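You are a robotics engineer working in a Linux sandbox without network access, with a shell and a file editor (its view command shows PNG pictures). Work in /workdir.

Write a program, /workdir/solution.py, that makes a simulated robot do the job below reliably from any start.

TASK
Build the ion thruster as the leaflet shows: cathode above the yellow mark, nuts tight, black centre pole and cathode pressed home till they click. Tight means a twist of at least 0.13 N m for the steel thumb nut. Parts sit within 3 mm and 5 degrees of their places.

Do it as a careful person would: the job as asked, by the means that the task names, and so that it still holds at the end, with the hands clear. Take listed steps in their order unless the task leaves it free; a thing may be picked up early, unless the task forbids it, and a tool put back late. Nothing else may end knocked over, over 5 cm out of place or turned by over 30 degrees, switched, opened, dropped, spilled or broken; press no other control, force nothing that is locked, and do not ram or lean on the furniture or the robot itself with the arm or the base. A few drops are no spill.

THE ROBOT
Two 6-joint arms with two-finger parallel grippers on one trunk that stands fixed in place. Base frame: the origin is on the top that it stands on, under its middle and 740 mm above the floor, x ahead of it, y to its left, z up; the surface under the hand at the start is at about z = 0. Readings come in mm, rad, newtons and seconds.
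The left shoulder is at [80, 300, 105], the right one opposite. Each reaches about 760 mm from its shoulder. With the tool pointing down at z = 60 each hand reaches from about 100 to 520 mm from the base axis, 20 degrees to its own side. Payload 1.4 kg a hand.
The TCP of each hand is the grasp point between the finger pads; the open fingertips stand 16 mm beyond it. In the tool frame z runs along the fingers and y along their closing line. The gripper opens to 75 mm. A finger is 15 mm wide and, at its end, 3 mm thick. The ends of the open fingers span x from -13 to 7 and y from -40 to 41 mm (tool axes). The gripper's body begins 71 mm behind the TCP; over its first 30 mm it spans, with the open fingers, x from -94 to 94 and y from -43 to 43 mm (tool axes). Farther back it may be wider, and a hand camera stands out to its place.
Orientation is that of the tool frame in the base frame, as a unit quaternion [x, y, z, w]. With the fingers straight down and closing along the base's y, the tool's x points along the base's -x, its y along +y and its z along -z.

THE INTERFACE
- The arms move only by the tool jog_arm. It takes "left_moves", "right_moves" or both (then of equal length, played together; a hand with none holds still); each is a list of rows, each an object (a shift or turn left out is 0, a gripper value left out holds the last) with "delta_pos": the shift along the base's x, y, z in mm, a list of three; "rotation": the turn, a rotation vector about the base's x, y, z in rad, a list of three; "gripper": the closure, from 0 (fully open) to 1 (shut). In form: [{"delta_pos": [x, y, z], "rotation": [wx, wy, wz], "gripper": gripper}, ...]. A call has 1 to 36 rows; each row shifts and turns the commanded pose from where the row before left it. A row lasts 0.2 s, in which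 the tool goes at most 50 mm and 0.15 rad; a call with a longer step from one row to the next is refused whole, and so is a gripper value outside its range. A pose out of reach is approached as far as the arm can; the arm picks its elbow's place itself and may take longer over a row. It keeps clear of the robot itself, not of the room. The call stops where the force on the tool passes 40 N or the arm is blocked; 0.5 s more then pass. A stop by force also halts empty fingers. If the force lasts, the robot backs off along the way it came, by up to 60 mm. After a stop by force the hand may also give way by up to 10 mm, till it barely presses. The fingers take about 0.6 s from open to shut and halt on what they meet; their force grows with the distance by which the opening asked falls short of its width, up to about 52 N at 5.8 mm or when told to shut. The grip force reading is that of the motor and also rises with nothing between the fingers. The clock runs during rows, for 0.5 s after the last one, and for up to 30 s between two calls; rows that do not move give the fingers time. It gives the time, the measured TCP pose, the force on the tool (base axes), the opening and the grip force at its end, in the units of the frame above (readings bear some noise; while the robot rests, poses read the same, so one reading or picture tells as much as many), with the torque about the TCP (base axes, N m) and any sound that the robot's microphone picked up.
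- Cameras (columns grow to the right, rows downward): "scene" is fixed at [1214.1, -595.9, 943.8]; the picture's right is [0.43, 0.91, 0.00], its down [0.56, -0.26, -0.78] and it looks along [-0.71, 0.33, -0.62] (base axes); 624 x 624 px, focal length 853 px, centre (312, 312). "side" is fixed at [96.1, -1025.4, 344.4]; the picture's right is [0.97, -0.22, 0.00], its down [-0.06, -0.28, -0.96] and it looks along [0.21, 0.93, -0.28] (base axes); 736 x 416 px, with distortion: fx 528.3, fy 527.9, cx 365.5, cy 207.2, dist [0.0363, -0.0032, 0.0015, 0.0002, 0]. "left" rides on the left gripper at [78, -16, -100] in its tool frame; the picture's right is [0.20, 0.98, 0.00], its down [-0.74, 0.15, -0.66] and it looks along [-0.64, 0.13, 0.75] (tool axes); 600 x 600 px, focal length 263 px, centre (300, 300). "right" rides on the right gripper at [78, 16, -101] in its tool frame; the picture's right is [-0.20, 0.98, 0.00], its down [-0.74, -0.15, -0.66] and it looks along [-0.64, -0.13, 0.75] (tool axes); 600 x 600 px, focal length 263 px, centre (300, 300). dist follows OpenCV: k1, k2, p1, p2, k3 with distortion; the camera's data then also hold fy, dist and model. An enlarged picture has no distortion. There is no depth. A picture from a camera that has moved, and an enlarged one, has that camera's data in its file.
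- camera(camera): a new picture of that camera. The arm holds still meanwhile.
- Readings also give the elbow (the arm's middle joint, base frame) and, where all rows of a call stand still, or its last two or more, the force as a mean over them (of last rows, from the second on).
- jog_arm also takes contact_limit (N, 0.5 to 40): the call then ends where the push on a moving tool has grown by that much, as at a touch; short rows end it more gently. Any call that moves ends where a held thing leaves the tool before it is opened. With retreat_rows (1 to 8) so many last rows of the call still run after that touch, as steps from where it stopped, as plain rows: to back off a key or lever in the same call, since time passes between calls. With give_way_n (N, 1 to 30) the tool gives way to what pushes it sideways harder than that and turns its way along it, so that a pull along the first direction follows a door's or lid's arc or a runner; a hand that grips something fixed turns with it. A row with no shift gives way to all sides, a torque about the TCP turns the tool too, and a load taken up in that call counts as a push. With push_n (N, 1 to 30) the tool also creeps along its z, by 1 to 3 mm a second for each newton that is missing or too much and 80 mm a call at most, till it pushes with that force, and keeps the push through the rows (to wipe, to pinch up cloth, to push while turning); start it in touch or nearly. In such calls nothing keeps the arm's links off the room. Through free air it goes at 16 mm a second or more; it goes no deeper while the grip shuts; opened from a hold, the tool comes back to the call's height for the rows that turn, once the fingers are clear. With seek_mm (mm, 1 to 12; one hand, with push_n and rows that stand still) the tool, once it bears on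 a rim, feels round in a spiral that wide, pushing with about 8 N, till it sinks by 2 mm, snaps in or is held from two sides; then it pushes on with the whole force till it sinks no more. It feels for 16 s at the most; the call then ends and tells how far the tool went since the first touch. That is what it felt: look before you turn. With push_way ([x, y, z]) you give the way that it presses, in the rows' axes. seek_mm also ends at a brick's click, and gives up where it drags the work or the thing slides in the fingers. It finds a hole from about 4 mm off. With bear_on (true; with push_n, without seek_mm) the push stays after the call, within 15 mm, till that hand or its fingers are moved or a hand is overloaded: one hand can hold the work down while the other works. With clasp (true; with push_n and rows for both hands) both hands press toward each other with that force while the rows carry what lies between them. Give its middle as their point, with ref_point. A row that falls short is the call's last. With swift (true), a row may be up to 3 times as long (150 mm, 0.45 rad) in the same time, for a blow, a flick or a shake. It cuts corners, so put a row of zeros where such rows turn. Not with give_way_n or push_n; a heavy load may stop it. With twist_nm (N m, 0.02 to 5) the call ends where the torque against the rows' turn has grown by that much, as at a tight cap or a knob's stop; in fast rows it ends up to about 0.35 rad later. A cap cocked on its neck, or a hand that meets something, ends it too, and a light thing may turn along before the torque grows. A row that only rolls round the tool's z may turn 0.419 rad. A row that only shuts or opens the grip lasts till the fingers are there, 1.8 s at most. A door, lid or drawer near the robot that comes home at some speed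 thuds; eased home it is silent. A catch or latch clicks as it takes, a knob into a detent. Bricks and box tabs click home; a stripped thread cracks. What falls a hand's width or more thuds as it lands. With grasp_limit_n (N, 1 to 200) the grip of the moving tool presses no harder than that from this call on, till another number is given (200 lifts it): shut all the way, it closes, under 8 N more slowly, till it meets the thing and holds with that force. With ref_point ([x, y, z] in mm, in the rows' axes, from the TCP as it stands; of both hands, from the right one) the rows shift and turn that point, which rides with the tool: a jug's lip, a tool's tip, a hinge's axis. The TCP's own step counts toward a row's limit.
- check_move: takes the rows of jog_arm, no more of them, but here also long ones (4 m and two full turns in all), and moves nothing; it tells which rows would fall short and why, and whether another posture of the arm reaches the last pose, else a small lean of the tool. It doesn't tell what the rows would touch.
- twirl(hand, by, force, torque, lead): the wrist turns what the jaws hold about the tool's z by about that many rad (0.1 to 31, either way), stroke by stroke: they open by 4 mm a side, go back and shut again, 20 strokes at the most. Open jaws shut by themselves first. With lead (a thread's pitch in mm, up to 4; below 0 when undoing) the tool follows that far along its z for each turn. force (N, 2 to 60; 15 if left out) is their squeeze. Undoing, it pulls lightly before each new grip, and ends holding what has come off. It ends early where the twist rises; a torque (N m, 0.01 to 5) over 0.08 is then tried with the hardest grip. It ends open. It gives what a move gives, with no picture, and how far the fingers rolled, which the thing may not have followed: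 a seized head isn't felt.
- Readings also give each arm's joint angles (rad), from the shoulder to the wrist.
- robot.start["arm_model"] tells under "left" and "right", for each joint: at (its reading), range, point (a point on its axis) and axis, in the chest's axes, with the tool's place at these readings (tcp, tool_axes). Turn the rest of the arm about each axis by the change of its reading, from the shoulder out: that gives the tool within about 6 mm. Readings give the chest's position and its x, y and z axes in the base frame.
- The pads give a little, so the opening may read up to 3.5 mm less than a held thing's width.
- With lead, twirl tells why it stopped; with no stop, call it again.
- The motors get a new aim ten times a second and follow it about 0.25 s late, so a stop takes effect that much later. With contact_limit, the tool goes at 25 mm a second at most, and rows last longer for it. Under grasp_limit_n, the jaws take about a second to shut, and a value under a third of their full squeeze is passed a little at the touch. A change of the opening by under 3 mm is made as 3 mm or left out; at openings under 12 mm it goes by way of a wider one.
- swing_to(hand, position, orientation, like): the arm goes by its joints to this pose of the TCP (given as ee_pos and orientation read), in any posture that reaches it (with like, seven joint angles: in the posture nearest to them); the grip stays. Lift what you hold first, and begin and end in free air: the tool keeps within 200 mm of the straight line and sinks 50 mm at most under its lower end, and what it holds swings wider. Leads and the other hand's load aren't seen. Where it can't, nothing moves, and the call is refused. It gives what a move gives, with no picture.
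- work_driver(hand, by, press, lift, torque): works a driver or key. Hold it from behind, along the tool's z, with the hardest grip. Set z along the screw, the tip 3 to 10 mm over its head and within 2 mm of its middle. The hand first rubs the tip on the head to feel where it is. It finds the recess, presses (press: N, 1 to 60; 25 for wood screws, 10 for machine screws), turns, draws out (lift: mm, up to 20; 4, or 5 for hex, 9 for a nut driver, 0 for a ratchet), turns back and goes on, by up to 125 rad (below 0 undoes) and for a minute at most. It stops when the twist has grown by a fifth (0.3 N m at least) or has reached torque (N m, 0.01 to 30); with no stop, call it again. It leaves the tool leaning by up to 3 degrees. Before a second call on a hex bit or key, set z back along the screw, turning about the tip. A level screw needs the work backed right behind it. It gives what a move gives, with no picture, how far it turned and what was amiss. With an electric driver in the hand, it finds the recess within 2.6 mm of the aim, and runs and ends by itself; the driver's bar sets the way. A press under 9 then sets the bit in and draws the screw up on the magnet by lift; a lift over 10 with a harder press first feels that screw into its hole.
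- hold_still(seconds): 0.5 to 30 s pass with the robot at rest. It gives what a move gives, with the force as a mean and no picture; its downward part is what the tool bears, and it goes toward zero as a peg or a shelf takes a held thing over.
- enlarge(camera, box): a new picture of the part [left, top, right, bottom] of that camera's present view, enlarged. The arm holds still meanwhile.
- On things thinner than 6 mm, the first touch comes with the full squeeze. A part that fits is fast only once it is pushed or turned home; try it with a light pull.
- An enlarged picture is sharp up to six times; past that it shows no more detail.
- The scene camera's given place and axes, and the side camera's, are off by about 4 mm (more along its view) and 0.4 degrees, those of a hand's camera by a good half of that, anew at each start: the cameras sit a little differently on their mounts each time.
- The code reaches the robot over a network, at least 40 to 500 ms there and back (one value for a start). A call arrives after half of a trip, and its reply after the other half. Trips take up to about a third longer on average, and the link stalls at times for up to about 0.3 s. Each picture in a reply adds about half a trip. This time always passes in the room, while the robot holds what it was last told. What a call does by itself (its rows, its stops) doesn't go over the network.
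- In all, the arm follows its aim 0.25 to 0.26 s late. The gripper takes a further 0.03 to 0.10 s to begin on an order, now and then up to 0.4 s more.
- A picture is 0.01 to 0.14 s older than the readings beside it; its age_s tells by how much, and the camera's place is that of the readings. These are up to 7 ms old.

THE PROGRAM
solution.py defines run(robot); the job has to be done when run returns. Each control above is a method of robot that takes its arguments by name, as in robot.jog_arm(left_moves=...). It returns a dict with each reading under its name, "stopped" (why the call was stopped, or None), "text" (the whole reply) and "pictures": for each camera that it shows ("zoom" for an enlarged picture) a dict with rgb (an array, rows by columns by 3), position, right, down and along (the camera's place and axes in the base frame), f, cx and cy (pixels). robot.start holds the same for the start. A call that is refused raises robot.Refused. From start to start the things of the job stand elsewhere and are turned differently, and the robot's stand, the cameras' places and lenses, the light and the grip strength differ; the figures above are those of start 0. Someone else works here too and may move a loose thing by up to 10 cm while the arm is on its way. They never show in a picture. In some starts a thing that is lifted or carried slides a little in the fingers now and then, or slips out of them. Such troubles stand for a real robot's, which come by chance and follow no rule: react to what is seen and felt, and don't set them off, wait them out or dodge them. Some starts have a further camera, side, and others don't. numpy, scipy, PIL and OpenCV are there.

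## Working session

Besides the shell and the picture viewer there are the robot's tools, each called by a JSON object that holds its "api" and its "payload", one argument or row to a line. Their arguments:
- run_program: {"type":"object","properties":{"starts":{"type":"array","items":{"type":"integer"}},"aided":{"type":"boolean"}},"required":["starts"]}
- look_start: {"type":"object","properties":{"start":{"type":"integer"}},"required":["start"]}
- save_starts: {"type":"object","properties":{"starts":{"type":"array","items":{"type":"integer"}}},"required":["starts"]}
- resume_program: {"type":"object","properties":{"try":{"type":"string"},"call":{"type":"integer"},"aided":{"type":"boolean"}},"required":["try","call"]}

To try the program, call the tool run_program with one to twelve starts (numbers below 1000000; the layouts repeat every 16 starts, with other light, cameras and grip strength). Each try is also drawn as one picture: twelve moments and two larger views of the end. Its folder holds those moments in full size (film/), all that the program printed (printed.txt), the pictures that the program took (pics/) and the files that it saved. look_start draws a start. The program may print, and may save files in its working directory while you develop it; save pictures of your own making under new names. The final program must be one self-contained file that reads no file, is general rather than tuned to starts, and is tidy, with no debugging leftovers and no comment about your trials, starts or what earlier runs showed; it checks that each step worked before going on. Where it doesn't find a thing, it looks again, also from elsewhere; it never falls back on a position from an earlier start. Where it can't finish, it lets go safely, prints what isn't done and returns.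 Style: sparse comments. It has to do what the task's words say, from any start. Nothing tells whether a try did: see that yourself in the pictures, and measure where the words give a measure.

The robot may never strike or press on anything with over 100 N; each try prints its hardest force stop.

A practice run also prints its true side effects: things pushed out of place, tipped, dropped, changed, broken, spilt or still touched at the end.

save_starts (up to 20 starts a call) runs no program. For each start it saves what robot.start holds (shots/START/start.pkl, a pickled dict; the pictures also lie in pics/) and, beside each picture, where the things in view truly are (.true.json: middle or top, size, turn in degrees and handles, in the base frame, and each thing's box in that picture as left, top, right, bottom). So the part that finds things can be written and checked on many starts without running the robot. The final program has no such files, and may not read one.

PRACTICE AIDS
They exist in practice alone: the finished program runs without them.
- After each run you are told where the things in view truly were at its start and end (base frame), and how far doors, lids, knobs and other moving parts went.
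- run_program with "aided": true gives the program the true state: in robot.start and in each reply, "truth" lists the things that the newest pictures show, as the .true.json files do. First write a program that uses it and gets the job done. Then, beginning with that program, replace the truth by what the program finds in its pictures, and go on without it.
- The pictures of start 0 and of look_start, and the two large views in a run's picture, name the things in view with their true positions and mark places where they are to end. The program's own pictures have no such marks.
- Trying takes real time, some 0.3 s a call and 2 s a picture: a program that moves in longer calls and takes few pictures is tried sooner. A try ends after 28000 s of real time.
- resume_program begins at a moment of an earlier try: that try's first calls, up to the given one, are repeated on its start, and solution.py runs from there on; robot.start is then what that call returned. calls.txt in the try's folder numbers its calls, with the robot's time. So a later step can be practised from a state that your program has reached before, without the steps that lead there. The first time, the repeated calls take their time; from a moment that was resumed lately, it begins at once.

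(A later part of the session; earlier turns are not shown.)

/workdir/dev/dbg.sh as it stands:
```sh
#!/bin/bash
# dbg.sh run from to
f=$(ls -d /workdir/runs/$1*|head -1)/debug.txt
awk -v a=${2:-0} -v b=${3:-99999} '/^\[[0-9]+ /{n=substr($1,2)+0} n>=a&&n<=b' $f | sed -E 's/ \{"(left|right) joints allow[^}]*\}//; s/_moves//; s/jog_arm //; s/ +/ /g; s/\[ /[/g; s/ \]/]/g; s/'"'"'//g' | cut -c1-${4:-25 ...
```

```bash
cd /workdir && cat src/h_building.py
```

```text
# ---------------------------------------------------------------- handling

PARKED = (-55, 220)  # degrees toward the other arm, and radius
ROUND = ((30, 280), (0, 300), (25, 150), (60, 220), (-20, 200), PARKED)
OVER, RELAY = STUD_TOP + 9, 0.7


class Seat:
    """Where a part belongs, on the fixture or on the part of the kind on.

    Above that, the part's foot enters at mouth, is let go at drop and stays at proud till it is pressed or turned home.
    """

    def __init__(self, kind, place, mouth, drop=0.0, proud=0.0, on=None):
        self.kind, self.local, self.on = kind, shift(*place), on
        self.mouth, self.drop, self.proud = mouth, drop, proud
        self.part, self.clicked = None, False

    def pose(self, world):
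        return world.origin() @ next((p.pose for p in world.built if p.kind is self.on), np.eye(4)) @ self.local

    def site(self, world):
        pose = shift(0, 0, self.drop) @ self.pose(world)
        return Site(world, self.kind, pose, max(OVER - pose[2, 3], self.mouth - self.drop + 9), (4.0,),
                    fussy=0.15 if self.kind is CATHODE else 1.0)


class Handler:
    """Finds, takes and sets down loose parts."""

    def __init__(self, robot):
        self.world = World()
        self.arms = [Arm(robot, side, self.world.belief) for side in ("right", "left")]
        self.last_seen = {}

    def travel(self, arm, q):
        for other in self.arms:
            if other is not arm and abs(other.q[0] + other.outward * PARKED[0] * DEG) > 0.3:
                self.park(other)
        self.cross(arm, q)

    def cross(self, arm, q):
        load = arm.held and Body(arm.held.shape, arm.hold)
        if not arm.follow(route(self.world, arm, q, load)):
            raise Trouble("the arm was stopped on its way")

    def lookout(self, arm, azimuth, radius):
        return overhead(arm, -arm.outward * azimuth * DEG, radius, 165)

    def park(self, arm):
        self.cross(arm, self.lookout(arm, *PARKED))

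    def sight(self, arm):
        """Measures how the arm is off against the thruster, if that is in view."""
        P = self.world.thruster().points
        view = arm.view(P)
        return view.mean() > 0.5 and self.world.sight_thruster(arm.zoom(P[view], 10))

    def take_bearings(self, arm):
        """Finds the thruster with this arm's camera and learns from three sights of it how the arm is off."""
        world, sights = self.world, 0
        for place in ROUND:
            self.travel(arm, self.lookout(arm, *place))
            middle = world.thruster().middle
            if sights:
                sights += self.sight(arm)
            elif not world.anchored:
                sights += world.find_thruster(arm.picture())
            elif arm.view(middle[None]).all():
                sights += world.find_thruster(arm.zoom(middle[None], 100 + 0.15 * norm(middle - arm.tool[:3, 3])))
            if sights == 3:
                break
        if not sights:
            raise Trouble("the fixture was not found")

    def survey(self):
        for arm in self.arms:
            self.park(arm)
            calibrate(arm)
        for arm in self.arms:
            self.take_bearings(arm)
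            for place in sorted(ROUND, reverse=True):
                self.travel(arm, self.lookout(arm, *place))
                self.sight(arm)
                self.world.scan(arm.picture())
        self.world.find_furniture()

    def locate(self, kind):
        """The loose parts of that kind; if none is known, the bench is searched outward from where one was last."""
        world = self.world
        near = self.last_seen.get(kind, world.origin()[:3, 3]) * [1, 1, 0]
        spots = [np.array([x, y, 0.0]) for x in range(140, 640, 160) for y in range(-720, 640, 160)]
        for spot in [near] + sorted(spots, key=lambda s: norm(s - near)) + [None]:
            parts = [p for p in world.loose if p.kind is kind]
            if parts or spot is None:
                break
            arm = min(self.arms, key=lambda a: norm(a.base[:3, 3] - spot))
            q = viewpoint(world, arm, spot) if norm(arm.base[:3, 3] - spot) < 640 else None
            if q is not None:
                self.travel(arm, q)
                arm.open(OPENING)
                world.scan(arm.picture())
        if not parts:
            raise Trouble(f"no {kind.name} was found")
        return parts

    def site(self, part):
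        rest = self.world.rested(part)[0]
        return Site(self.world, part.kind, rest if part.pose[2, 3] < rest[2, 3] + 4 else part.pose, without=[part])

    def rests(self, part):
        """Poses on the bare bench in which a part may be set down to be gripped anew."""
        world = self.world
        spots = [s for s in world.map.bare(75 if part.kind is PLATE else 50) if 140 < s[0] < 380 and abs(s[1]) < 450]
        spots = [s for s in spots if all(b.clearance(s[None], 80) > (75 if part.kind is PLATE else 55) for b in world.things(part) + MOUNTS)]
        taker = min(self.arms, key=lambda a: norm(a.base[:3, 3] - part.middle))
        giver = min(self.arms, key=lambda a: norm(a.base[:3, 3] - world.origin()[:3, 3]))
        spots.sort(key=lambda s: sum((norm(a.base[:3, 3] - s) - 300) ** 2 for a in (taker, giver)))
        chosen = []
        for s in spots:
            chosen += [s] * all(norm(s - c) > 50 for c in chosen)
        lying = shift(0, 0, 7.4) @ pitch(92 * DEG) @ shift(0, 0, -CATHODE.grip)
        turns = yaw(np.arange(0, 360, 45 if part.kind in (PLATE, CATHODE) else 360) * DEG)
        return [shift(s[0], s[1], 0) @ T @ (lying if part.kind is CATHODE else np.eye(4)) for s in chosen[:4] for T in turns]

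    def plan(self, part, goal):
        """The best way to take the part to the goal, or to a rest from where it gets there more safely."""
        start, grips = self.site(part), grips_of(part.kind)
        best, target = serve(self.arms, grips, [start, goal]), goal
        limit = best.cost if best else np.inf
        for pose in self.rests(part) if limit > 1.3 else ():
            rest = Site(self.world, part.kind, pose, without=[part])
            second = serve(self.arms, grips, [rest, goal], limit - RELAY)
            first = second and serve(self.arms, grips, [start, rest], limit - RELAY - second.cost)
            if first:
                best, target, limit = first, rest, first.cost + second.cost + RELAY
        return best and Option(limit, arm=best.arm, above=best.stance.above, part=part, goal=target)

    def descend(self, arm, stance):
        """Brings the open hand to above the stance."""
        if np.abs(lifted(arm, stance.above, self.world.safe_height()) - arm.q).max() > 0.08:
            self.travel(arm, stance.above)
        arm.open(stance.gap)
        if not arm.follow(between([arm.q, stance.above])[1:]):
            raise Trouble("the arm was stopped on its way down")

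    def grasp(self, arm, part, grip, stance):
        world = self.world
        part.pose = stance.pose
        self.descend(arm, stance)
        if not world.inspect(arm, part, 2.5):
            raise Trouble(f"the {part.kind.name} is not where it was")
        arm.move(shift(0, 0, RISE - 5) @ part.pose @ grip, shift(0, 0, 7) @ part.pose @ grip, contact_limit=12)
        if not world.inspect(arm, part, 1.5):
            raise Trouble(f"the {part.kind.name} is not between the fingers")
        arm.move(part.pose @ grip, contact_limit=12)
        arm.shut()
        if not -4.5 < arm.gap - part.kind.width < 1.5:
            raise Trouble(f"the {part.kind.name} was not gripped")
        world.loose.remove(part)
        hold = inv(arm.tool) @ part.pose
        arm.held, arm.hold = part, shift(0, -(hold @ grip)[1, 3], 0) @ hold
        arm.move(shift(0, 0, RISE) @ arm.tool)

    def stance(self, arm, site):
        grip = inv(arm.hold)
        bounds = site.bounds(arm, grip[None])[0] + 0.2 * np.abs(arm.joints(site.poses @ grip)[:, 5] - arm.q[5]).clip(0, 1)
        stance = site.stance(arm, grip, bounds)
        if not stance:
            raise Trouble(f"the {site.kind.name} can't be put there as it is held")
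        return stance

    def bring(self, arm, site_of):
        """Carries the held part to above a site and measures how it sits in the fingers."""
        stance = self.stance(arm, site_of())
        for _ in range(2):
            self.travel(arm, stance.above)
            self.sight(arm)
            self.world.check_hold(arm, arm.zoom(apply(arm.tool @ arm.hold, arm.held.shape.points), 14), 3.0)
            stance, first = self.stance(arm, site_of()), stance
            if np.abs(stance.above - first.above).max() < 0.15:
                break
        return stance

    def let_go(self, arm, gap, rise=RISE):
        arm.open(gap)
        arm.move(shift(0, 0, rise) @ arm.tool)

    def set_down(self, arm, site):
        part, stance = arm.held, self.bring(arm, lambda: site)
        arm.follow(between([arm.q, stance.above])[1:])
        arm.move(shift(0, 0, 8) @ stance.tool, contact_limit=12)
        arm.move(shift(0, 0, -3) @ stance.tool, step=2, within=5, contact_limit=6)
        part.pose = stance.pose
        self.world.loose.append(part)
        self.let_go(arm, stance.gap)

    def put_aside(self, arm):
        grip = inv(arm.hold)[None]
        sites = [Site(self.world, arm.held.kind, pose) for pose in self.rests(arm.held)]
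        site = next((s for s in sites if serve([arm], grip, [s])), None)
        if not site:
            raise Trouble(f"there is no place to put the {arm.held.kind.name} down")
        self.set_down(arm, site)

    def fetch(self, seat):
        """Returns the arm that now holds a part for the seat."""
        world = self.world
        for _ in range(8):
            goal = seat.site(world)
            parts = sorted(self.locate(seat.kind), key=lambda p: norm(p.middle - world.origin()[:3, 3]))
            plan = next(filter(None, (self.plan(part, goal) for part in parts)), None)
            if not plan:
                raise Trouble(f"the {seat.kind.name} can't be reached")
            arm, part = plan.arm, plan.part
            self.last_seen[part.kind] = part.middle
            self.travel(arm, plan.above)
            world.scan(arm.picture())
            if part not in world.loose:
                continue
            way = serve([arm], grips_of(part.kind), [self.site(part), plan.goal])
            if way:
                self.grasp(arm, part, way.grip, way.stance)
                if plan.goal is goal:
                    return arm
                self.set_down(arm, plan.goal)
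        raise Trouble(f"the {seat.kind.name} could not be taken")


# ---------------------------------------------------------------- assembly

SEATS = [Seat(SMALL_COIL, (0, 0, DECK), 44),
         Seat(CHANNEL, (0, 0, DECK), 40),
         Seat(RING, (0, 0, 4), 44, 36.5, on=CHANNEL),
         Seat(POLE, (0, 0, POST_TOP), 8, 1.5, 1.5),
         *(Seat(LARGE_COIL, (*p, DECK), 44) for p in POSTS),
         Seat(PLATE, (0, 0, POST_TOP), 18),
         *(Seat(NUT, (*p, PLATE_TOP), 14, 5, 4) for p in POSTS),
         Seat(CATHODE, (BORE_X, 0, 8), 16, 2, 1.5, on=PLATE)]
TIGHT, TWIST = 0.13, 0.2


class Fitting:
    """Puts the part that an arm holds into its seat."""

    def __init__(self, world, arm, seat, stance):
        self.world, self.arm, self.seat, self.part = world, arm, seat, arm.held
        self.spin = frame((inv(seat.pose(world)) @ stance.pose)[:3, :3])

    def tool(self, height):
        return self.seat.pose(self.world) @ shift(0, 0, height) @ self.spin @ inv(self.arm.hold)

    @property
    def miss(self):
        return offset(inv(self.seat.pose(self.world) @ self.spin) @ self.arm.tool @ self.arm.hold)

    def look(self):
        arm = self.arm
        P = apply(arm.tool @ arm.hold, self.part.shape.points)
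        pic = arm.zoom(np.vstack([P, P - 10 * UP]), 25)
        return self.world.sight_thruster(pic) & self.world.check_hold(arm, pic, 1.0)

    def line_up(self):
        """The joints stick in small moves, so each correction is made on a way down."""
        for patience in range(5):
            self.arm.move(self.tool(self.seat.mouth + 9), self.tool(self.seat.mouth + 2.5), contact_limit=12)
            if self.look() and norm(self.miss[:2]) < 0.7 + 0.1 * patience and norm(self.miss[3:]) < 1.2 * DEG:
                return

    def insert(self):
        arm, seat = self.arm, self.seat
        for _ in range(3):
            self.line_up()
            arm.move(self.tool(seat.mouth - 4), step=2, within=5, contact_limit=8)
            if self.miss[2] < seat.mouth - 2.5:
                arm.move(self.tool(seat.drop - 0.5), step=5, within=5, contact_limit=8)
                return
        raise Trouble(f"the {seat.kind.name} does not go in")


def longest_run(good):
    """The indices of the longest stretch of a ring of flags that are all set."""
    ring = np.roll(np.arange(len(good)), -np.argmin(good))
    return max((run[1:] for run in np.split(ring, np.nonzero(~good[ring])[0][1:])), key=len)


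class Wrench:
    """The arm and grip that turn a nut farthest in one stroke."""
    GAP, HEIGHT = NUT.width + 8, 2.0

    def __init__(self, world, arms, seat):
        self.world, self.seat = world, seat
        site = Site(world, NUT, seat.pose(world) @ shift(0, 0, self.HEIGHT), 25, (4.0,), [seat.part])
        choices = [(arm, grip, abs(lean)) for arm in arms for grip, lean in zip(grips_of(NUT), LEANS) if abs(lean) < 50 * DEG]
        postures = [arm.joints(site.poses @ grip) for arm, grip, _ in choices]
        reached = [choice[0].margin(q) > 0.07 for choice, q in zip(choices, postures)]

        def cost(i, good):
            return 24 / max(len(longest_run(good)) - 1, 0.01) + choices[i][2]

        def exact(i, limit):
            arm, grip, _ = choices[i]
            good = np.array([ok and clearance(arm, q[None], self.GAP, site.obstacles) > 1.5 for ok, q in zip(reached[i], postures[i])])
            run = longest_run(good)
            entry = site.stance(arm, grip, np.where(np.isin(np.arange(len(good)), run), site.bounds(arm, grip[None])[0], np.inf))
            return entry and Option(cost(i, good), arm=arm, grip=grip, run=run, entry=entry)

        best = cheapest(np.array([cost(i, good) for i, good in enumerate(reached)]), exact, 10)
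        if not best:
            raise Trouble("a nut can't be turned")
        self.arm, self.grip, self.entry = best.arm, best.grip, best.entry
        self.end = best.run[0] * SPIN
        self.start = self.end + (len(best.run) - 1) * SPIN

    def turn_of(self, tool):
        middle = (self.start + self.end) / 2
        return middle + heading((inv(self.seat.pose(self.world) @ yaw(middle)) @ tool @ inv(self.grip))[:, 0])

    def swing(self, to, sink=0.0, **options):
        """Turns the hand about the stud; tells how far it went."""
        start = self.turn_of(self.arm.tool)
        share = np.linspace(0, 1, 2 + int(abs(to - start) / 0.28))[1:]
        turns = shift(0, 0, self.HEIGHT - sink * share) @ yaw(start + (to - start) * share)
        self.arm.move(*(self.seat.pose(self.world) @ turns @ self.grip), **options)
        return start - self.turn_of(self.arm.tool)

    def stroke(self, length=np.inf, swift=True):
        """Turns the nut on; tells how far, and whether the twist rose."""
        arm = self.arm
        end = max(self.end, self.start - length)
        self.swing(self.start, swift=True)
        arm.shut()
        if abs(arm.gap - NUT.width + 1) > 3:
            raise Trouble("the nut is not between the fingers")
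        turned = self.swing(end, 1.2, within=np.inf, twist_nm=TWIST, swift=swift)
        hard = "torque grew" in (arm.reply["stopped"] or "") or arm.twist > TIGHT + 0.05
        arm.open(self.GAP)
        return turned, hard


class Builder(Handler):
    def examine(self, arm, seat):
        """How high above its seat a part shows there; None if it doesn't."""
        world, part = self.world, seat.part
        pic = arm.zoom(Body(seat.kind.shape, seat.pose(world)).points, 30)
        world.sight_thruster(pic)
        body = Body(seat.kind.shape, world.origin() @ part.pose)
        found = fit(pic, body, spread([0.5, 0.5, 1.5], 0.5), world.blockers(arm, part))
        if found.score < 0.5:
            return None
        off = offset(inv(seat.pose(world)) @ found.pose)
        if seat.kind in (CHANNEL, PLATE):
            part.pose = seat.local @ shift(*off[:2], 0) @ yaw(off[5])
        return off[2]

    def mount(self, seat):
        world = self.world
        arm = self.fetch(seat)
        part = arm.held
        try:
            stance = self.bring(arm, lambda: seat.site(world))
            arm.follow(between([arm.q, stance.above])[1:])
            arm.heard.clear()
            Fitting(world, arm, seat, stance).insert()
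            self.let_go(arm, stance.gap)
        except Lost:
            if norm((part.pose - seat.pose(world))[:2, 3]) > 8:
                raise
            self.let_go(arm, seat.kind.width + 8)
        part.pose = inv(world.origin()) @ seat.pose(world) @ shift(0, 0, seat.proud)
        seat.part, seat.clicked = part, "snap" in arm.heard
        world.built.append(part)
        height = self.examine(arm, seat)
        if height is None or height > seat.proud + 2.5:
            world.built.remove(part)
            self.last_seen[part.kind] = seat.pose(world)[:3, 3]
            raise Trouble(f"the {part.kind.name} is not in its place")

    def press(self, seat):
        world, kind = self.world, seat.kind
        site = Site(world, kind, seat.pose(world) @ shift(0, 0, seat.proud), 22, (-kind.width / 2,), [seat.part], 1.0)
        way = serve(self.arms, pokes_at(kind), [site])
        if not way:
            raise Trouble(f"the {kind.name} can't be reached from above")
        arm, poke = way.arm, inv(site.poses[0]) @ way.stance.tool
        self.descend(arm, way.stance)
        for height in (12, 3):
            self.sight(arm)
            arm.move(seat.pose(world) @ shift(0, 0, seat.proud + height) @ poke, contact_limit=10)
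        arm.heard.clear()
        for force in (14, 23, 30):
            arm.jog([{}] * 8, push_n=force, push_way=[0, 0, -1])
            seat.clicked |= "snap" in arm.heard
            if seat.clicked:
                break
        arm.move(shift(0, 0, 22) @ way.stance.tool)
        if not seat.clicked:
            raise Trouble(f"the {kind.name} did not click")
        seat.part.pose = inv(world.origin()) @ seat.pose(world)

    def tighten(self, seat):
        wrench = Wrench(self.world, self.arms, seat)
        arm, entry = wrench.arm, wrench.entry
        self.descend(arm, entry)
        self.sight(arm)
        arm.move(shift(0, 0, 10) @ entry.tool, entry.tool, contact_limit=10)
        total, tight = 0.0, False
        try:
            while not tight and total < 8 * 2 * np.pi:
                turned, hard = wrench.stroke()
                total += max(turned, 1.0)
                tight = hard and wrench.stroke(0.8, False)[1]
        finally:
            arm.open(wrench.GAP)
            wrench.swing(wrench.turn_of(entry.tool), swift=True)
            arm.move(shift(0, 0, 25) @ entry.tool)
        seat.part.pose = seat.local
        height = self.examine(arm, seat)
        if not tight or height is None or height > 1.8:
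            raise Trouble("a nut is not tight")

    def recover(self):
        """Frees the hands after a step that went wrong."""
        for arm in self.arms:
            arm.rise(self.world.safe_height())
            if arm.held:
                self.put_aside(arm)

    def persist(self, step, *args):
        for left in reversed(range(6)):
            try:
                return step(*args)
            except Trouble as trouble:
                if isinstance(trouble, Lost):
                    self.last_seen[trouble.part.kind] = trouble.part.middle
                if not left:
                    raise
                self.recover()

    def steps(self):
        for seat in SEATS:
            yield self.mount, seat
            if seat.kind in (POLE, CATHODE):
                yield self.press, seat
            if seat.kind is NUT:
                yield self.tighten, seat
```

```bash
cd /workdir && ls runs/020_start1 | head -40; dev/dbg.sh 020_start1 0 70 200 | grep -v "^\[[0-9]* [0-9]*s\] {" | head -60; echo; dev/dbg.sh 020_start2 0 70 200 | grep -v "^\[[0-9]* [0-9]*s\] {" | head -60
```

```text
calls.txt
debug.txt
film.png
log.pkl
ov_0003.jpg
ov_0005.jpg
ov_0008.jpg
ov_0010.jpg
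ov_0014.jpg
ov_0019.jpg
ov_0022.jpg
ov_0025.jpg
ov_0027.jpg
ov_0028.jpg
ov_0033.jpg
ov_0035.jpg
ov_0036.jpg
ov_0037.jpg
ov_0042.jpg
ov_0048.jpg
ov_0052.jpg
ov_0053.jpg
ov_0058.jpg
ov_0059.jpg
printed.txt
solution.py
[0 0s] survey
[3 4s] fit survey calibrate fingers 0.98/220 [-1.89 -2.47 4.52 0.21 0.1 0.08] at [-1.9 -2.5 4.5] f=692
[5 6s] fit survey calibrate fingers 1.00/220 [-1.74 -2.51 4.16 0.19 0.1 -0.09] at [-1.7 -2.5 4.2] f=513
[8 9s] fit survey calibrate fingers 0.99/219 [0.64 0.96 -5.6 -0.19 0.05 -0.23] at [0.6 1. -5.6] f=711
[10 10s] fit survey calibrate fingers 0.98/217 [0.88 0.98 -6.06 -0.09 0.06 -0.08] at [0.9 1. -6.1] f=526
[10 10s] take_bearings right
[12 13s] find_thruster .
[12 13s] find_thruster -> False
[14 15s] find_thruster .
[14 16s] fit sight_thruster measure thruster 0.80/649 [-0.01 -0.09 -0.04 -0.09 0.07 0.02] at [403.7 -144.7 -0.] f=263
[14 16s] find_thruster -> True
[19 20s] fit sight_thruster measure thruster 0.77/471 [7.79 -13.49 -1.75 -0.65 -0.35 0.03] at [397.5 -158.9 -1.8] f=1253
[22 23s] fit sight_thruster measure thruster 0.77/484 [2.48 -0.48 2.22 0.62 -0.07 -0.11] at [392.9 -142.5 2.2] f=840
[25 25s] fit sight_thruster measure thruster 0.78/483 [0.87 0.25 0.3 0.2 -0.05 -0.09] at [391.4 -139.6 0.3] f=840
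[27 29s] fit inspect match thumb nut 0.69/202 [0.48 2.38 -1.84 0.12 -0.93 -0.] at [127.4 57. 1.4] f=1579
[27 29s] fit inspect match thumb nut 0.56/203 [0.54 2.08 -0.41 5.3 -1.79 0.03] at [127.4 56.7 2.8] f=1579
[28 30s] fit inspect match thumb nut 0.70/203 [1.19 1.35 -1.23 0.2 -1.18 -0.] at [216.3 1.5 0.6] f=1579
[28 30s] fit inspect match thumb nut 0.59/199 [0.71 0.26 1.3 3.53 -4.29 0.04] at [215.8 0.4 3.2] f=1579
[28 30s] scan 4.8s + [large coil@[310. 123. 22.] 0.82, large coil@[298. 39. 24.] 0.82, small coil@[235. 79. 21.] 0.89, thumb nut@[258. -28. 10.] 0.76, thumb nut@[127. 57. 9.] 0.69, thumb nut@[216. 1. 
[33 33s] fit sight_thruster measure thruster 0.80/482 [0.29 -0.1 -0.27 0.08 -0.03 -0.14] at [391. -139.4 -0.3] f=840
[34 34s] fit recheck match thumb nut 0.70/200 [-0.33 0.02 0.87 0.18 -0.18 0.] at [258.3 -28.2 3.5] f=263
[35 35s] fit inspect match thumb nut 0.73/200 [-0.08 0.47 0.04 -0.5 0.27 -0.] at [258.6 -27.8 2.7] f=1579
[35 35s] fit inspect match thumb nut 0.74/200 [-0.09 0.43 0.1 -0.54 0.29 -0.] at [258.6 -27.8 2.7] f=1579
[35 35s] fit recheck match thumb nut 0.64/202 [-1.49 -1.79 2.31 0.27 -0.09 0.] at [214.8 -0.3 2.9] f=263
[36 36s] fit inspect match thumb nut 0.75/202 [-1.56 -0.73 1.27 -0.28 0.67 0.] at [214.7 0.8 1.9] f=1579
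[36 36s] fit inspect match thumb nut 0.74/202 [-1.6 -0.75 1.29 -0.31 0.81 0.] at [214.7 0.8 1.9] f=1579
[37 40s] fit inspect match thumb nut 0.75/203 [0.25 -0.88 1.03 -0.82 -0.39 -0.] at [170.5 28.1 2.6] f=1579
[37 40s] fit inspect match thumb nut 0.74/202 [0.25 -0.87 1.02 -0.83 -0.44 -0.] at [170.5 28.1 2.6] f=1579
[37 40s] scan 6.0s + [ceramic channel@[419. -338. 26.] 1.00, anode ring@[546. -282. 8.] 0.86, large coil@[240. 165. 24.] 0.87, thumb nut@[170. 28. 10.] 0.75] - []
[42 44s] fit sight_thruster measure thruster 0.76/515 [1.37 -1.16 -0. 0.21 -0.15 -0.16] at [391. -141. -0.] f=1067
[43 47s] scan 2.1s + [centre pole@[453. -419. 4.] 0.75] - []
[48 51s] fit sight_thruster measure thruster 0.79/446 [1.07 -0.76 -0.21 0.02 0.09 -0.08] at [389.9 -140. -0.2] f=675
[49 53s] scan 1.9s + [cathode holder@[473. -482. 10.] 0.84] - []
[52 60s] fit inspect match cathode 0.27/148 [3.76 -2.94 -2.35 -4.72 2.96 0.] at [532.6 -425.6 10.6] f=1579
[52 60s] fit inspect match cathode 0.28/148 [3.14 -2.9 -2.05 -4.56 6.42 -0.01] at [532.9 -425.1 10.2] f=1579
[53 60s] fit inspect match cathode 0.28/185 [-7.27 0.72 2.17 5.27 -7.41 -0.02] at [522.6 -388.5 5.8] f=1579
[53 61s] fit inspect match cathode 0.28/186 [-6.03 0.73 2.8 5.4 -12.68 -0.08] at [522. -389.5 6.6] f=1579
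[53 61s] scan 4.8s + [] - []
[58 68s] fit inspect match cathode 0.30/192 [0.42 -0.94 0.21 -2.56 -17.92 0.11] at [298.2 -687.6 10.5] f=1579
[58 68s] fit inspect match cathode 0.34/176 [4.12 -1.2 0.83 -2.96 -23.72 0.09] at [299.7 -688. 14.] f=1579
[59 69s] fit inspect match cathode 0.26/235 [-3.04 1.38 1.17 2.24 -12.56 -0.14] at [329.4 -726.5 4.9] f=1579
[59 69s] fit inspect match cathode 0.28/238 [-3.2 1.35 0.21 2.04 -12.79 -0.03] at [330. -727.3 4.9] f=1579
[59 69s] scan 5.4s + [] - []
[59 69s] take_bearings left
[66 82s] take_bearings TROUBLE the fixture was not found
[66 82s] survey TROUBLE the fixture was not found
[66 82s] Traceback (most recent call last):
 File "solution.py", line 1888, in run
 b = Builder(Recorder(robot)); b.done = 0; b.survey(); save(b, survey)
 ~~~~~~~~^^
 File "solution.py", line 1840, in g
 try: r = f(self, *a, **k)
 ~^^^^^^^^^^^^^^^
 File "solution.py", line 1394, in survey
 self.take_bearings(arm)
 ~~~~~~~~~~~~~~~~~~^^^^^
 File "solution.py", line 1840, in g
 try: r = f(self, *a, **k)
 ~^^^^^^^^^^^^^^^
 File "solution.py", line 1387, in take_bearings

[0 0s] survey
[3 4s] fit survey calibrate fingers 0.96/220 [0.57 -0.58 3.26 0.01 -0.21 -0.17] at [0.6 -0.6 3.3] f=692
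[5 5s] fit survey calibrate fingers 0.99/220 [0.74 -0.52 2.83 0.04 -0.25 -0.15] at [0.7 -0.5 2.8] f=513
[8 9s] fit survey calibrate fingers 0.98/220 [2.6 -1.51 -3.63 -0.19 0.25 -0.05] at [2.6 -1.5 -3.6] f=705
[10 10s] fit survey calibrate fingers 0.99/219 [2.81 -1.5 -4.12 -0.11 0.22 0.06] at [2.8 -1.5 -4.1] f=523
[10 10s] take_bearings right
[12 13s] find_thruster .
[12 14s] fit sight_thruster measure thruster 0.84/590 [0.01 0.01 0.09 -0.01 0.01 -0.] at [357.6 -292.2 0.1] f=263
[12 14s] find_thruster -> True
[14 16s] fit sight_thruster measure thruster 0.90/647 [-4.82 13.93 -2.05 -0.24 -0.78 0.09] at [371.6 -287.5 -2.] f=632
[17 19s] fit sight_thruster measure thruster 0.79/406 [0.81 -0.39 1.01 -0.15 0.02 -0.12] at [370.5 -284.9 1.] f=963
[19 21s] fit sight_thruster measure thruster 0.75/295 [-3.38 -0.9 -0.66 -0.27 0.6 -0.05] at [369.9 -280.8 -0.7] f=745
[20 24s] scan 2.3s + [large coil@[214. 0. 24.] 0.91, large coil@[298. -1. 23.] 0.90, large coil@[275. -137. 24.] 0.89, small coil@[244. -68. 22.] 0.88, thumb nut@[163. -75. 9.] 0.93, thumb nut@[142. -
[22 28s] fit sight_thruster measure thruster 0.89/576 [0.59 -0.22 -0. -0.11 0.09 -0.15] at [369.5 -284.6 -0.] f=637
[23 29s] fit recheck match large coil 0.74/252 [-0.64 0.39 1.78 1.01 -0.71 0.] at [274. -136.7 4.9] f=263
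[24 30s] fit inspect match large coil 0.84/249 [-0.31 0.14 1.91 0.82 -1.11 0.] at [274.3 -136.9 5.] f=1579
[25 33s] fit inspect match cathode 0.20/188 [7.37 -3.67 3.01 -0.28 7.61 0.06] at [569.7 -154.2 6.5] f=1579
[25 33s] fit inspect match cathode 0.26/183 [6.06 -3.41 4.89 0.15 12.36 -0.06] at [571.3 -154.3 4.9] f=1579
[26 34s] fit inspect match cathode 0.27/153 [9.14 5.15 -4.12 -1.77 8.25 0.04] at [605. -136.3 11.6] f=1579
[26 34s] fit inspect match cathode 0.31/144 [5.79 7.41 -2.07 4.85 17.33 -0.05] at [602.3 -136.1 8.] f=1579
[26 34s] scan 5.8s + [large coil@[329. -75. 24.] 0.93] - []
[28 37s] fit sight_thruster measure thruster 0.80/418 [0.48 -0.65 -0.25 -0.02 -0.07 -0.07] at [368.9 -284.8 -0.2] f=951
[29 38s] fit recheck match thumb nut 0.73/202 [0.01 -0.52 0.99 -0.03 0.04 -0.] at [162.2 -76.4 4.1] f=263
[30 38s] fit inspect match thumb nut 0.77/202 [0.3 1.03 -0.94 -0.12 0.32 0.] at [162.5 -74.9 2.1] f=1579
[30 40s] scan 2.9s + [ceramic channel@[367. -485. 26.] 0.99] - []
[32 44s] fit sight_thruster measure thruster 0.89/659 [-0.21 0.1 0. -0.02 -0.08 0.13] at [369.4 -284.1 0.] f=637
[34 48s] fit inspect match cathode 0.26/199 [-3.87 -1.87 -1.34 -4.14 -5.38 0.03] at [577. -381.2 -1.1] f=1579
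[34 49s] fit inspect match cathode 0.22/206 [4.18 -0.07 2.09 0.56 -7.09 -0.06] at [582.3 -381.8 6.] f=1579
[35 49s] fit inspect match cathode 0.22/235 [-2.64 10.5 5.58 -1.16 -0.99 -0.02] at [616.7 -378.5 -2.1] f=1579
[35 49s] fit inspect match cathode 0.20/238 [-1.27 10.42 4.26 -1.69 -5.89 -0.01] at [617.7 -378.4 -0.4] f=1579
[35 50s] scan 5.5s + [pole plate@[499. -588. 14.] 0.92, centre pole@[374. -572. 6.] 0.80] - []
[37 52s] fit sight_thruster measure thruster 0.89/476 [-0.2 -0.72 0.13 -0.04 -0.04 0.03] at [368.6 -284. 0.1] f=718
[38 55s] scan 1.6s + [anode ring@[504. -463. 7.] 1.00] - []
[41 61s] fit inspect match cathode 0.29/225 [-6.41 2.47 -10.46 0.33 -12.1 0.04] at [351.9 -676.9 4.] f=1579
[41 61s] fit inspect match cathode 0.29/224 [-6.2 2.41 -10.45 0.23 -12.3 0.] at [352. -676.8 4.1] f=1579
[41 61s] scan 3.7s + [cathode holder@[385. -635. 11.] 0.88] - []
[41 61s] take_bearings left
[48 73s] take_bearings TROUBLE the fixture was not found
[48 73s] survey TROUBLE the fixture was not found
[48 73s] Traceback (most recent call last):
 File "solution.py", line 1888, in run
 b = Builder(Recorder(robot)); b.done = 0; b.survey(); save(b, survey)
 ~~~~~~~~^^
 File "solution.py", line 1840, in g
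 try: r = f(self, *a, **k)
 ~^^^^^^^^^^^^^^^
 File "solution.py", line 1394, in survey
 self.take_bearings(arm)
 ~~~~~~~~~~~~~~~~~~^^^^^
 File "solution.py", line 1840, in g
 try: r = f(self, *a, **k)
 ~^^^^^^^^^^^^^^^
 File "solution.py", line 1387, in take_bearings
 raise Trouble("the fixture was not found")
<run_path>.Trouble: the fixture was not found
```

```bash
cd /workdir && cat dev/lib.py dev/lay.py; ls shots shots/1 shots/1/pics
```

```text
import pickle,json,glob,sys,time
for _f in sorted(glob.glob('/workdir/src/*.py')): exec(compile(open(_f).read(),_f,'exec'))
np.set_printoptions(precision=2,suppress=True,linewidth=200)
def overlay(pic,body,blockers=(),k=1,im=None):
    if im is None: im=cv2.resize(pic.rgb,None,fx=k,fy=k,interpolation=cv2.INTER_CUBIC)
    P,D=visible_edges(pic,body,blockers)
    if len(P)<2: return im
    uv,t=pic.tangents(apply(body.pose,P),D@body.pose[:3,:3].T);at,_=edges_across(pic,uv,t,3)
    for q,o in zip(uv,np.abs(at).min(1)): cv2.circle(im,tuple(np.round((q+.5)*k-.5).astype(int)),1,(0,255,0) if o<1.1 else (255,0,0),-1)
    return im
def sheet(ims,n,name='a',scale=1):
    h=max(i.shape[0] for i in ims);w=max(i.shape[1] for i in ims);out=np.zeros((h*((len(ims)+n-1)//n),w*n,3),np.uint8)
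    for i,im in enumerate(ims): out[i//n*h:i//n*h+im.shape[0],i%n*w:i%n*w+im.shape[1]]=im
    if scale!=1: out=cv2.resize(out,None,fx=scale,fy=scale,interpolation=cv2.INTER_AREA)
    cv2.imwrite(f'/workdir/pics/{name}.png',out[...,::-1])
def fit_dims(make,D,views,fixed,cov,sig=(3,2,1.5,1.2,1,.8,.7,.6,.6),blockers=lambda k:()):
    names=list(D);d=np.array([D[k] for k in names],float);d0=d.copy();nd=len(d);poses=[v[1] for v in views];mk=lambda d:make(**dict(zip(names,d)))
    for s in sig:
        sh=mk(d);shs=[mk(d+1e-4*u) for u in np.eye(nd)];H=np.eye(nd)*2;g=2*(d0-d);sc=[]
        for k,(pic,p0) in enumerate(views):
            f=settle(pic,Body(sh,poses[k]),poses[k],cov,blockers(k),2*s);T=poses[k]=f.pose;sc.append(f.score);eye=apply(inv(T),pic.eye)
            P,Dn=sh.outline(eye);W=apply(T,P);ok=pic.sees(W,blockers(k))&~Body(sh,T).hides(W,pic.eye,-.15)
            uv,t=pic.tangents(W[ok],Dn[ok]@T[:3,:3].T);at,st=edges_across(pic,uv,t,np.ceil(3*s));A=image_rates(pic,T,P[ok],np.c_[t[:,1],-t[:,0]])
            Ps=[q.outline(eye)[0] for q in shs];B=np.array([(((Q-P)[ok]/1e-4)*A[:,:3]).sum(1) if len(Q)==len(P) and np.abs(Q-P).max()<.01 else 0*A[:,0] for Q in Ps]).T
            w=np.sqrt(st/(st.max(1,keepdims=True)+6))*np.exp(-.5*(at/s)**2);w/=w.sum(1,keepdims=True)+.1;W1=w.sum(1);r=(w*at).sum(1)/(W1+1e-9);q=np.sqrt(W1)
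            A=np.vstack([A*q[:,None],np.diag([.01,.01,.01,1,1,1])]);B=np.vstack([B*q[:,None],np.zeros((6,nd))]);r=np.r_[r*q,np.zeros(6)]
            Q=np.linalg.qr(A)[0];B=B-Q@(Q.T@B);H+=B.T@B;g+=B.T@r
        for nme in fixed: i=names.index(nme);H[i,i]+=1e8;g[i]+=1e8*(d0[i]-d[i])
        d=d+np.linalg.solve(H,g)
    print({k:float(round(v,2)) for k,v in zip(names,d)},np.array(sc))
    return mk(d),poses

def load(run):
    out=[];f=open(f'/workdir/runs/{run}/log.pkl','rb')
    while True:
        try: out.append(pickle.load(f))
        except Exception: break
    files=sorted((p for p in glob.glob(f'/workdir/runs/{run}/pics/*.png')),key=lambda p:int(p.split('/')[-1].split('_')[0]))
    rest=[p for p in files if not p.split('/')[-1].startswith('000_')]
    shots=[(k,v) for e in out[1:] for k,v in e[3]['pictures'].items()]
    for k,v in out[0][3]['pictures'].items(): v['file']=f'/workdir/runs/{run}/pics/000_{k}.png'
    if len(rest)!=len(shots): print('picture count differs',len(rest),len(shots))
    for (k,v),p in zip(shots[::-1],rest[::-1]): v['file']=p
    return out
def with_rgb(entry):
    reply=dict(entry[3]);reply['pictures']={k:dict(v,rgb=np.ascontiguousarray(cv2.imread(v['file'])[...,::-1])) for k,v in reply['pictures'].items()};return reply
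def rgb(entry): return list(with_rgb(entry)['pictures'].values())[0]['rgb']
def turn(x,y,z): return nudge(np.array([0,0,0,x,y,z],float))
import json,glob,pickle,numpy as np,cv2
def truth(s):
    T={}
    for f in glob.glob(f'/workdir/shots/{s}/pics/*.true.json'):
        for t in json.load(open(f))['things']:
            T[(t['name'],tuple(t['centre']))]=t
    return list(T.values())
def proj(c,P):
    d=P-c['position'];z=d@c['along'];x=d@c['right']/z;y=d@c['down']/z
    if 'dist' in c:
        k1,k2,p1,p2,k3=c['dist'];r=x*x+y*y;g=1+k1*r+k2*r*r+k3*r**3
        x,y=x*g+2*p1*x*y+p2*(r+2*x*x),y*g+p1*(r+2*y*y)+2*p2*x*y
    return np.stack([c['f']*x+c['cx'],c.get('fy',c['f'])*y+c['cy']],-1),z
if __name__=='__main__':
    out=np.zeros((4*400,4*600,3),np.uint8)
    for s in range(16):
        st=pickle.load(open(f'/workdir/shots/{s}/start.pkl','rb'));c=st['pictures']['scene']
        X,Y=np.meshgrid(750-2*np.arange(400),450-2*np.arange(600),indexing='ij')
        uv,z=proj(c,np.stack([X,Y,0*X+8],-1).astype(float))
        im=cv2.remap(c['rgb'],uv[...,0].astype('f')-.5,uv[...,1].astype('f')-.5,1)
        for y in (300,-300):
            cv2.circle(im,((450-y)//2,(750-60)//2),230,(255,0,0),1)
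        for t in truth(s):
            cv2.circle(im,(int((450-t['centre'][1])/2),int((750-t['centre'][0])/2)),3,(255,0,255),-1)
        cv2.putText(im,str(s),(5,25),0,1,(255,255,0),2)
        out[s//4*400:s//4*400+400,s%4*600:s%4*600+600]=im
    cv2.imwrite('/workdir/pics/lay.png',cv2.resize(out[...,::-1],None,fx=.8,fy=.8,interpolation=cv2.INTER_AREA))
shots:
0
1
10
11
12
13
14
15
2
3
4
5
6
7
8
9

shots/1:
pics
start.pkl

shots/1/pics:
000_left.json
000_left.png
000_left.true.json
000_right.json
000_right.png
000_right.true.json
000_scene.json
000_scene.png
000_scene.true.json
000_side.json
000_side.png
000_side.true.json
```

```bash
cd /workdir/dev && python lay.py && ./dbg.sh 020_start1 59 70 200
```

```text
[59 69s] fit inspect match cathode 0.26/235 [-3.04 1.38 1.17 2.24 -12.56 -0.14] at [329.4 -726.5 4.9] f=1579
[59 69s] fit inspect match cathode 0.28/238 [-3.2 1.35 0.21 2.04 -12.79 -0.03] at [330. -727.3 4.9] f=1579
[59 69s] scan 5.4s + [] - []
[59 69s] take_bearings left
[60 73s] {left: 20} [303.1 159. 163.6] F [0.1 -0.3 1.7] M [0.01 0.02 0.01] gap 75.0 0.1 
[61 74s] {left: 8} [362.7 299.3 165.2] F [1.8 -0.3 1.6] M [-0.01 -0.06 -0.02] gap 75.0 0.0 
[62 76s] {left: 9} [191.9 236.8 166.3] F [1. -1.1 0.9] M [0.04 0. 0.] gap 75.0 0.2 
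[63 76s] {left: 1} [196.6 236.2 165.3] F [-0.4 0.5 -1.] M [-0.01 0.01 0.03] gap 75.0 0.1 
[64 78s] {left: 9} [171. 111.4 165.4] F [-0.8 2. -1.7] M [0. 0. 0.] gap 75.0 0.0 
[65 80s] {left: 19} [247.5 366.1 163.8] F [1.1 0.8 1.6] M [0. -0.02 0.03] gap 75.0 0.0 
[66 82s] {left: 9} [187.9 481.1 165.1] F [-1.2 -2. 0.] M [0.01 -0.01 0.02] gap 75.0 0.1 
[66 82s] take_bearings TROUBLE the fixture was not found
[66 82s] survey TROUBLE the fixture was not found
[66 82s] Traceback (most recent call last):
 File "solution.py", line 1888, in run
 b = Builder(Recorder(robot)); b.done = 0; b.survey(); save(b, survey)
 ~~~~~~~~^^
 File "solution.py", line 1840, in g
 try: r = f(self, *a, **k)
 ~^^^^^^^^^^^^^^^
 File "solution.py", line 1394, in survey
 self.take_bearings(arm)
 ~~~~~~~~~~~~~~~~~~^^^^^
 File "solution.py", line 1840, in g
 try: r = f(self, *a, **k)
 ~^^^^^^^^^^^^^^^
 File "solution.py", line 1387, in take_bearings
 raise Trouble("the fixture was not found")
<run_path>.Trouble: the fixture was not found
```

View /workdir/pics/lay.png

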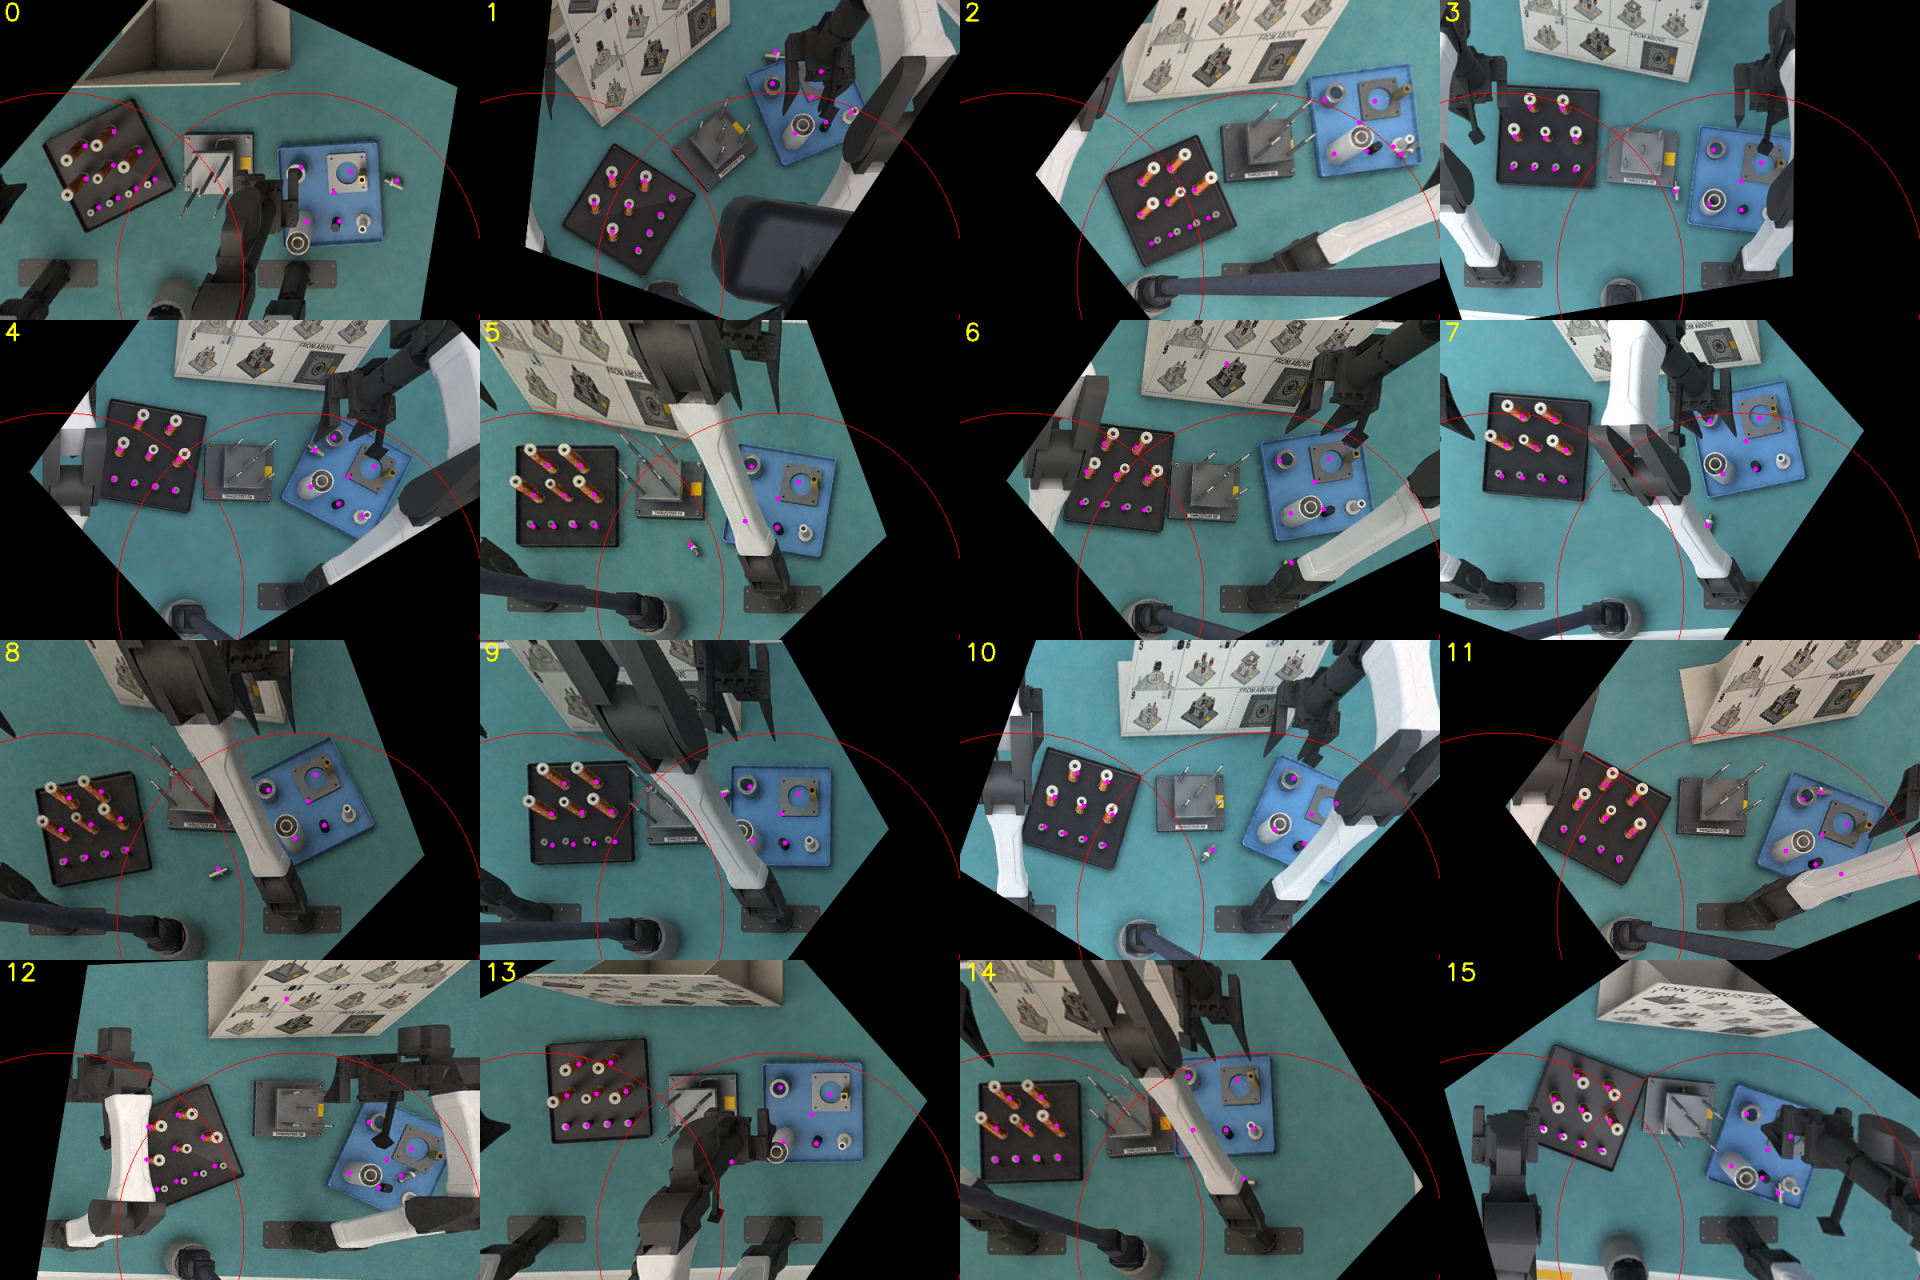

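```bash
cd /workdir && grep -n -E "TROUBLE|SAVED|heard" runs/020_start3/debug.txt | cut -c1-220 | head -50; ls -la --time-style=full-iso runs/020_start*/debug.txt runs/020_start*/solution.py
```

```text
105:[90 129s] SAVED 90 survey
128:[103 155s] bring TROUBLE the small coil can't be put there as it is held
129:[103 155s] mount TROUBLE the small coil can't be put there as it is held
166:[125 195s] bring TROUBLE the small coil slipped out of the fingers
167:[125 195s] mount TROUBLE the small coil slipped out of the fingers
255:[183 342s] SAVED 183 s1
301:[208 387s] SAVED 208 s2
348:[234 426s] SAVED 234 s3
391:[259 461s] SAVED 259 s4
400:[267 467s]     jog_arm {'right_moves': 8, 'push_n': 14, 'push_way': [0, 0, -1]} [360.1 -60.4 111.8] F [-1.7  0.3 14.6] M [ 0.   -0.04 -0.03] gap 0.0 0.1 {'heard': 'snap'}
403:[269 468s] SAVED 269 s5
449:[295 498s] SAVED 295 s6
496:[321 526s] SAVED 321 s7
517:[333 539s]     jog_arm {'left_moves': 12} [455.  151.8 169.9] F [-0.6 -0.1  0.6] M [-0.02  0.01  0.01] gap 0.0 39.1 {'stopped': 'row 6 (left hand): the held thing left the tool', 'heard': 'thud', 'stopped in row 6 (l
518:[333 539s] bring TROUBLE the large coil slipped out of the fingers
519:[333 539s] mount TROUBLE the large coil slipped out of the fingers
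559:[355 563s] SAVED 355 s8
730:[499 752s] locate TROUBLE no large coil was found
731:[499 752s] fetch TROUBLE no large coil was found
732:[499 752s] mount TROUBLE no large coil was found
873:[629 916s] locate TROUBLE no large coil was found
874:[629 916s] fetch TROUBLE no large coil was found
875:[629 916s] mount TROUBLE no large coil was found
1021:[762 1088s] locate TROUBLE no large coil was found
1022:[762 1088s] fetch TROUBLE no large coil was found
1023:[762 1088s] mount TROUBLE no large coil was found
1161:[889 1249s] locate TROUBLE no large coil was found
1162:[889 1249s] fetch TROUBLE no large coil was found
1163:[889 1249s] mount TROUBLE no large coil was found
1304:[1018 1419s] locate TROUBLE no large coil was found
1305:[1018 1419s] fetch TROUBLE no large coil was found
1306:[1018 1419s] mount TROUBLE no large coil was found
1450:[1149 1589s] locate TROUBLE no large coil was found
1451:[1149 1589s] fetch TROUBLE no large coil was found
1452:[1149 1589s] mount TROUBLE no large coil was found
-rw-r--r-- 1 agent agent  12804 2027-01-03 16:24:16.928272577 +0000 runs/020_start1/debug.txt
-rw-r--r-- 1 agent agent  87817 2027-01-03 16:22:53.784879624 +0000 runs/020_start1/solution.py
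-rw-r--r-- 1 agent agent   7470 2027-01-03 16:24:08.472272957 +0000 runs/020_start2/debug.txt
-rw-r--r-- 1 agent agent  87817 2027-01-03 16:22:53.860596032 +0000 runs/020_start2/solution.py
-rw-r--r-- 1 agent agent 153973 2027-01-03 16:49:24.576204870 +0000 runs/020_start3/debug.txt
-rw-r--r-- 1 agent agent  87817 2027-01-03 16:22:54.058547717 +0000 runs/020_start3/solution.py
```

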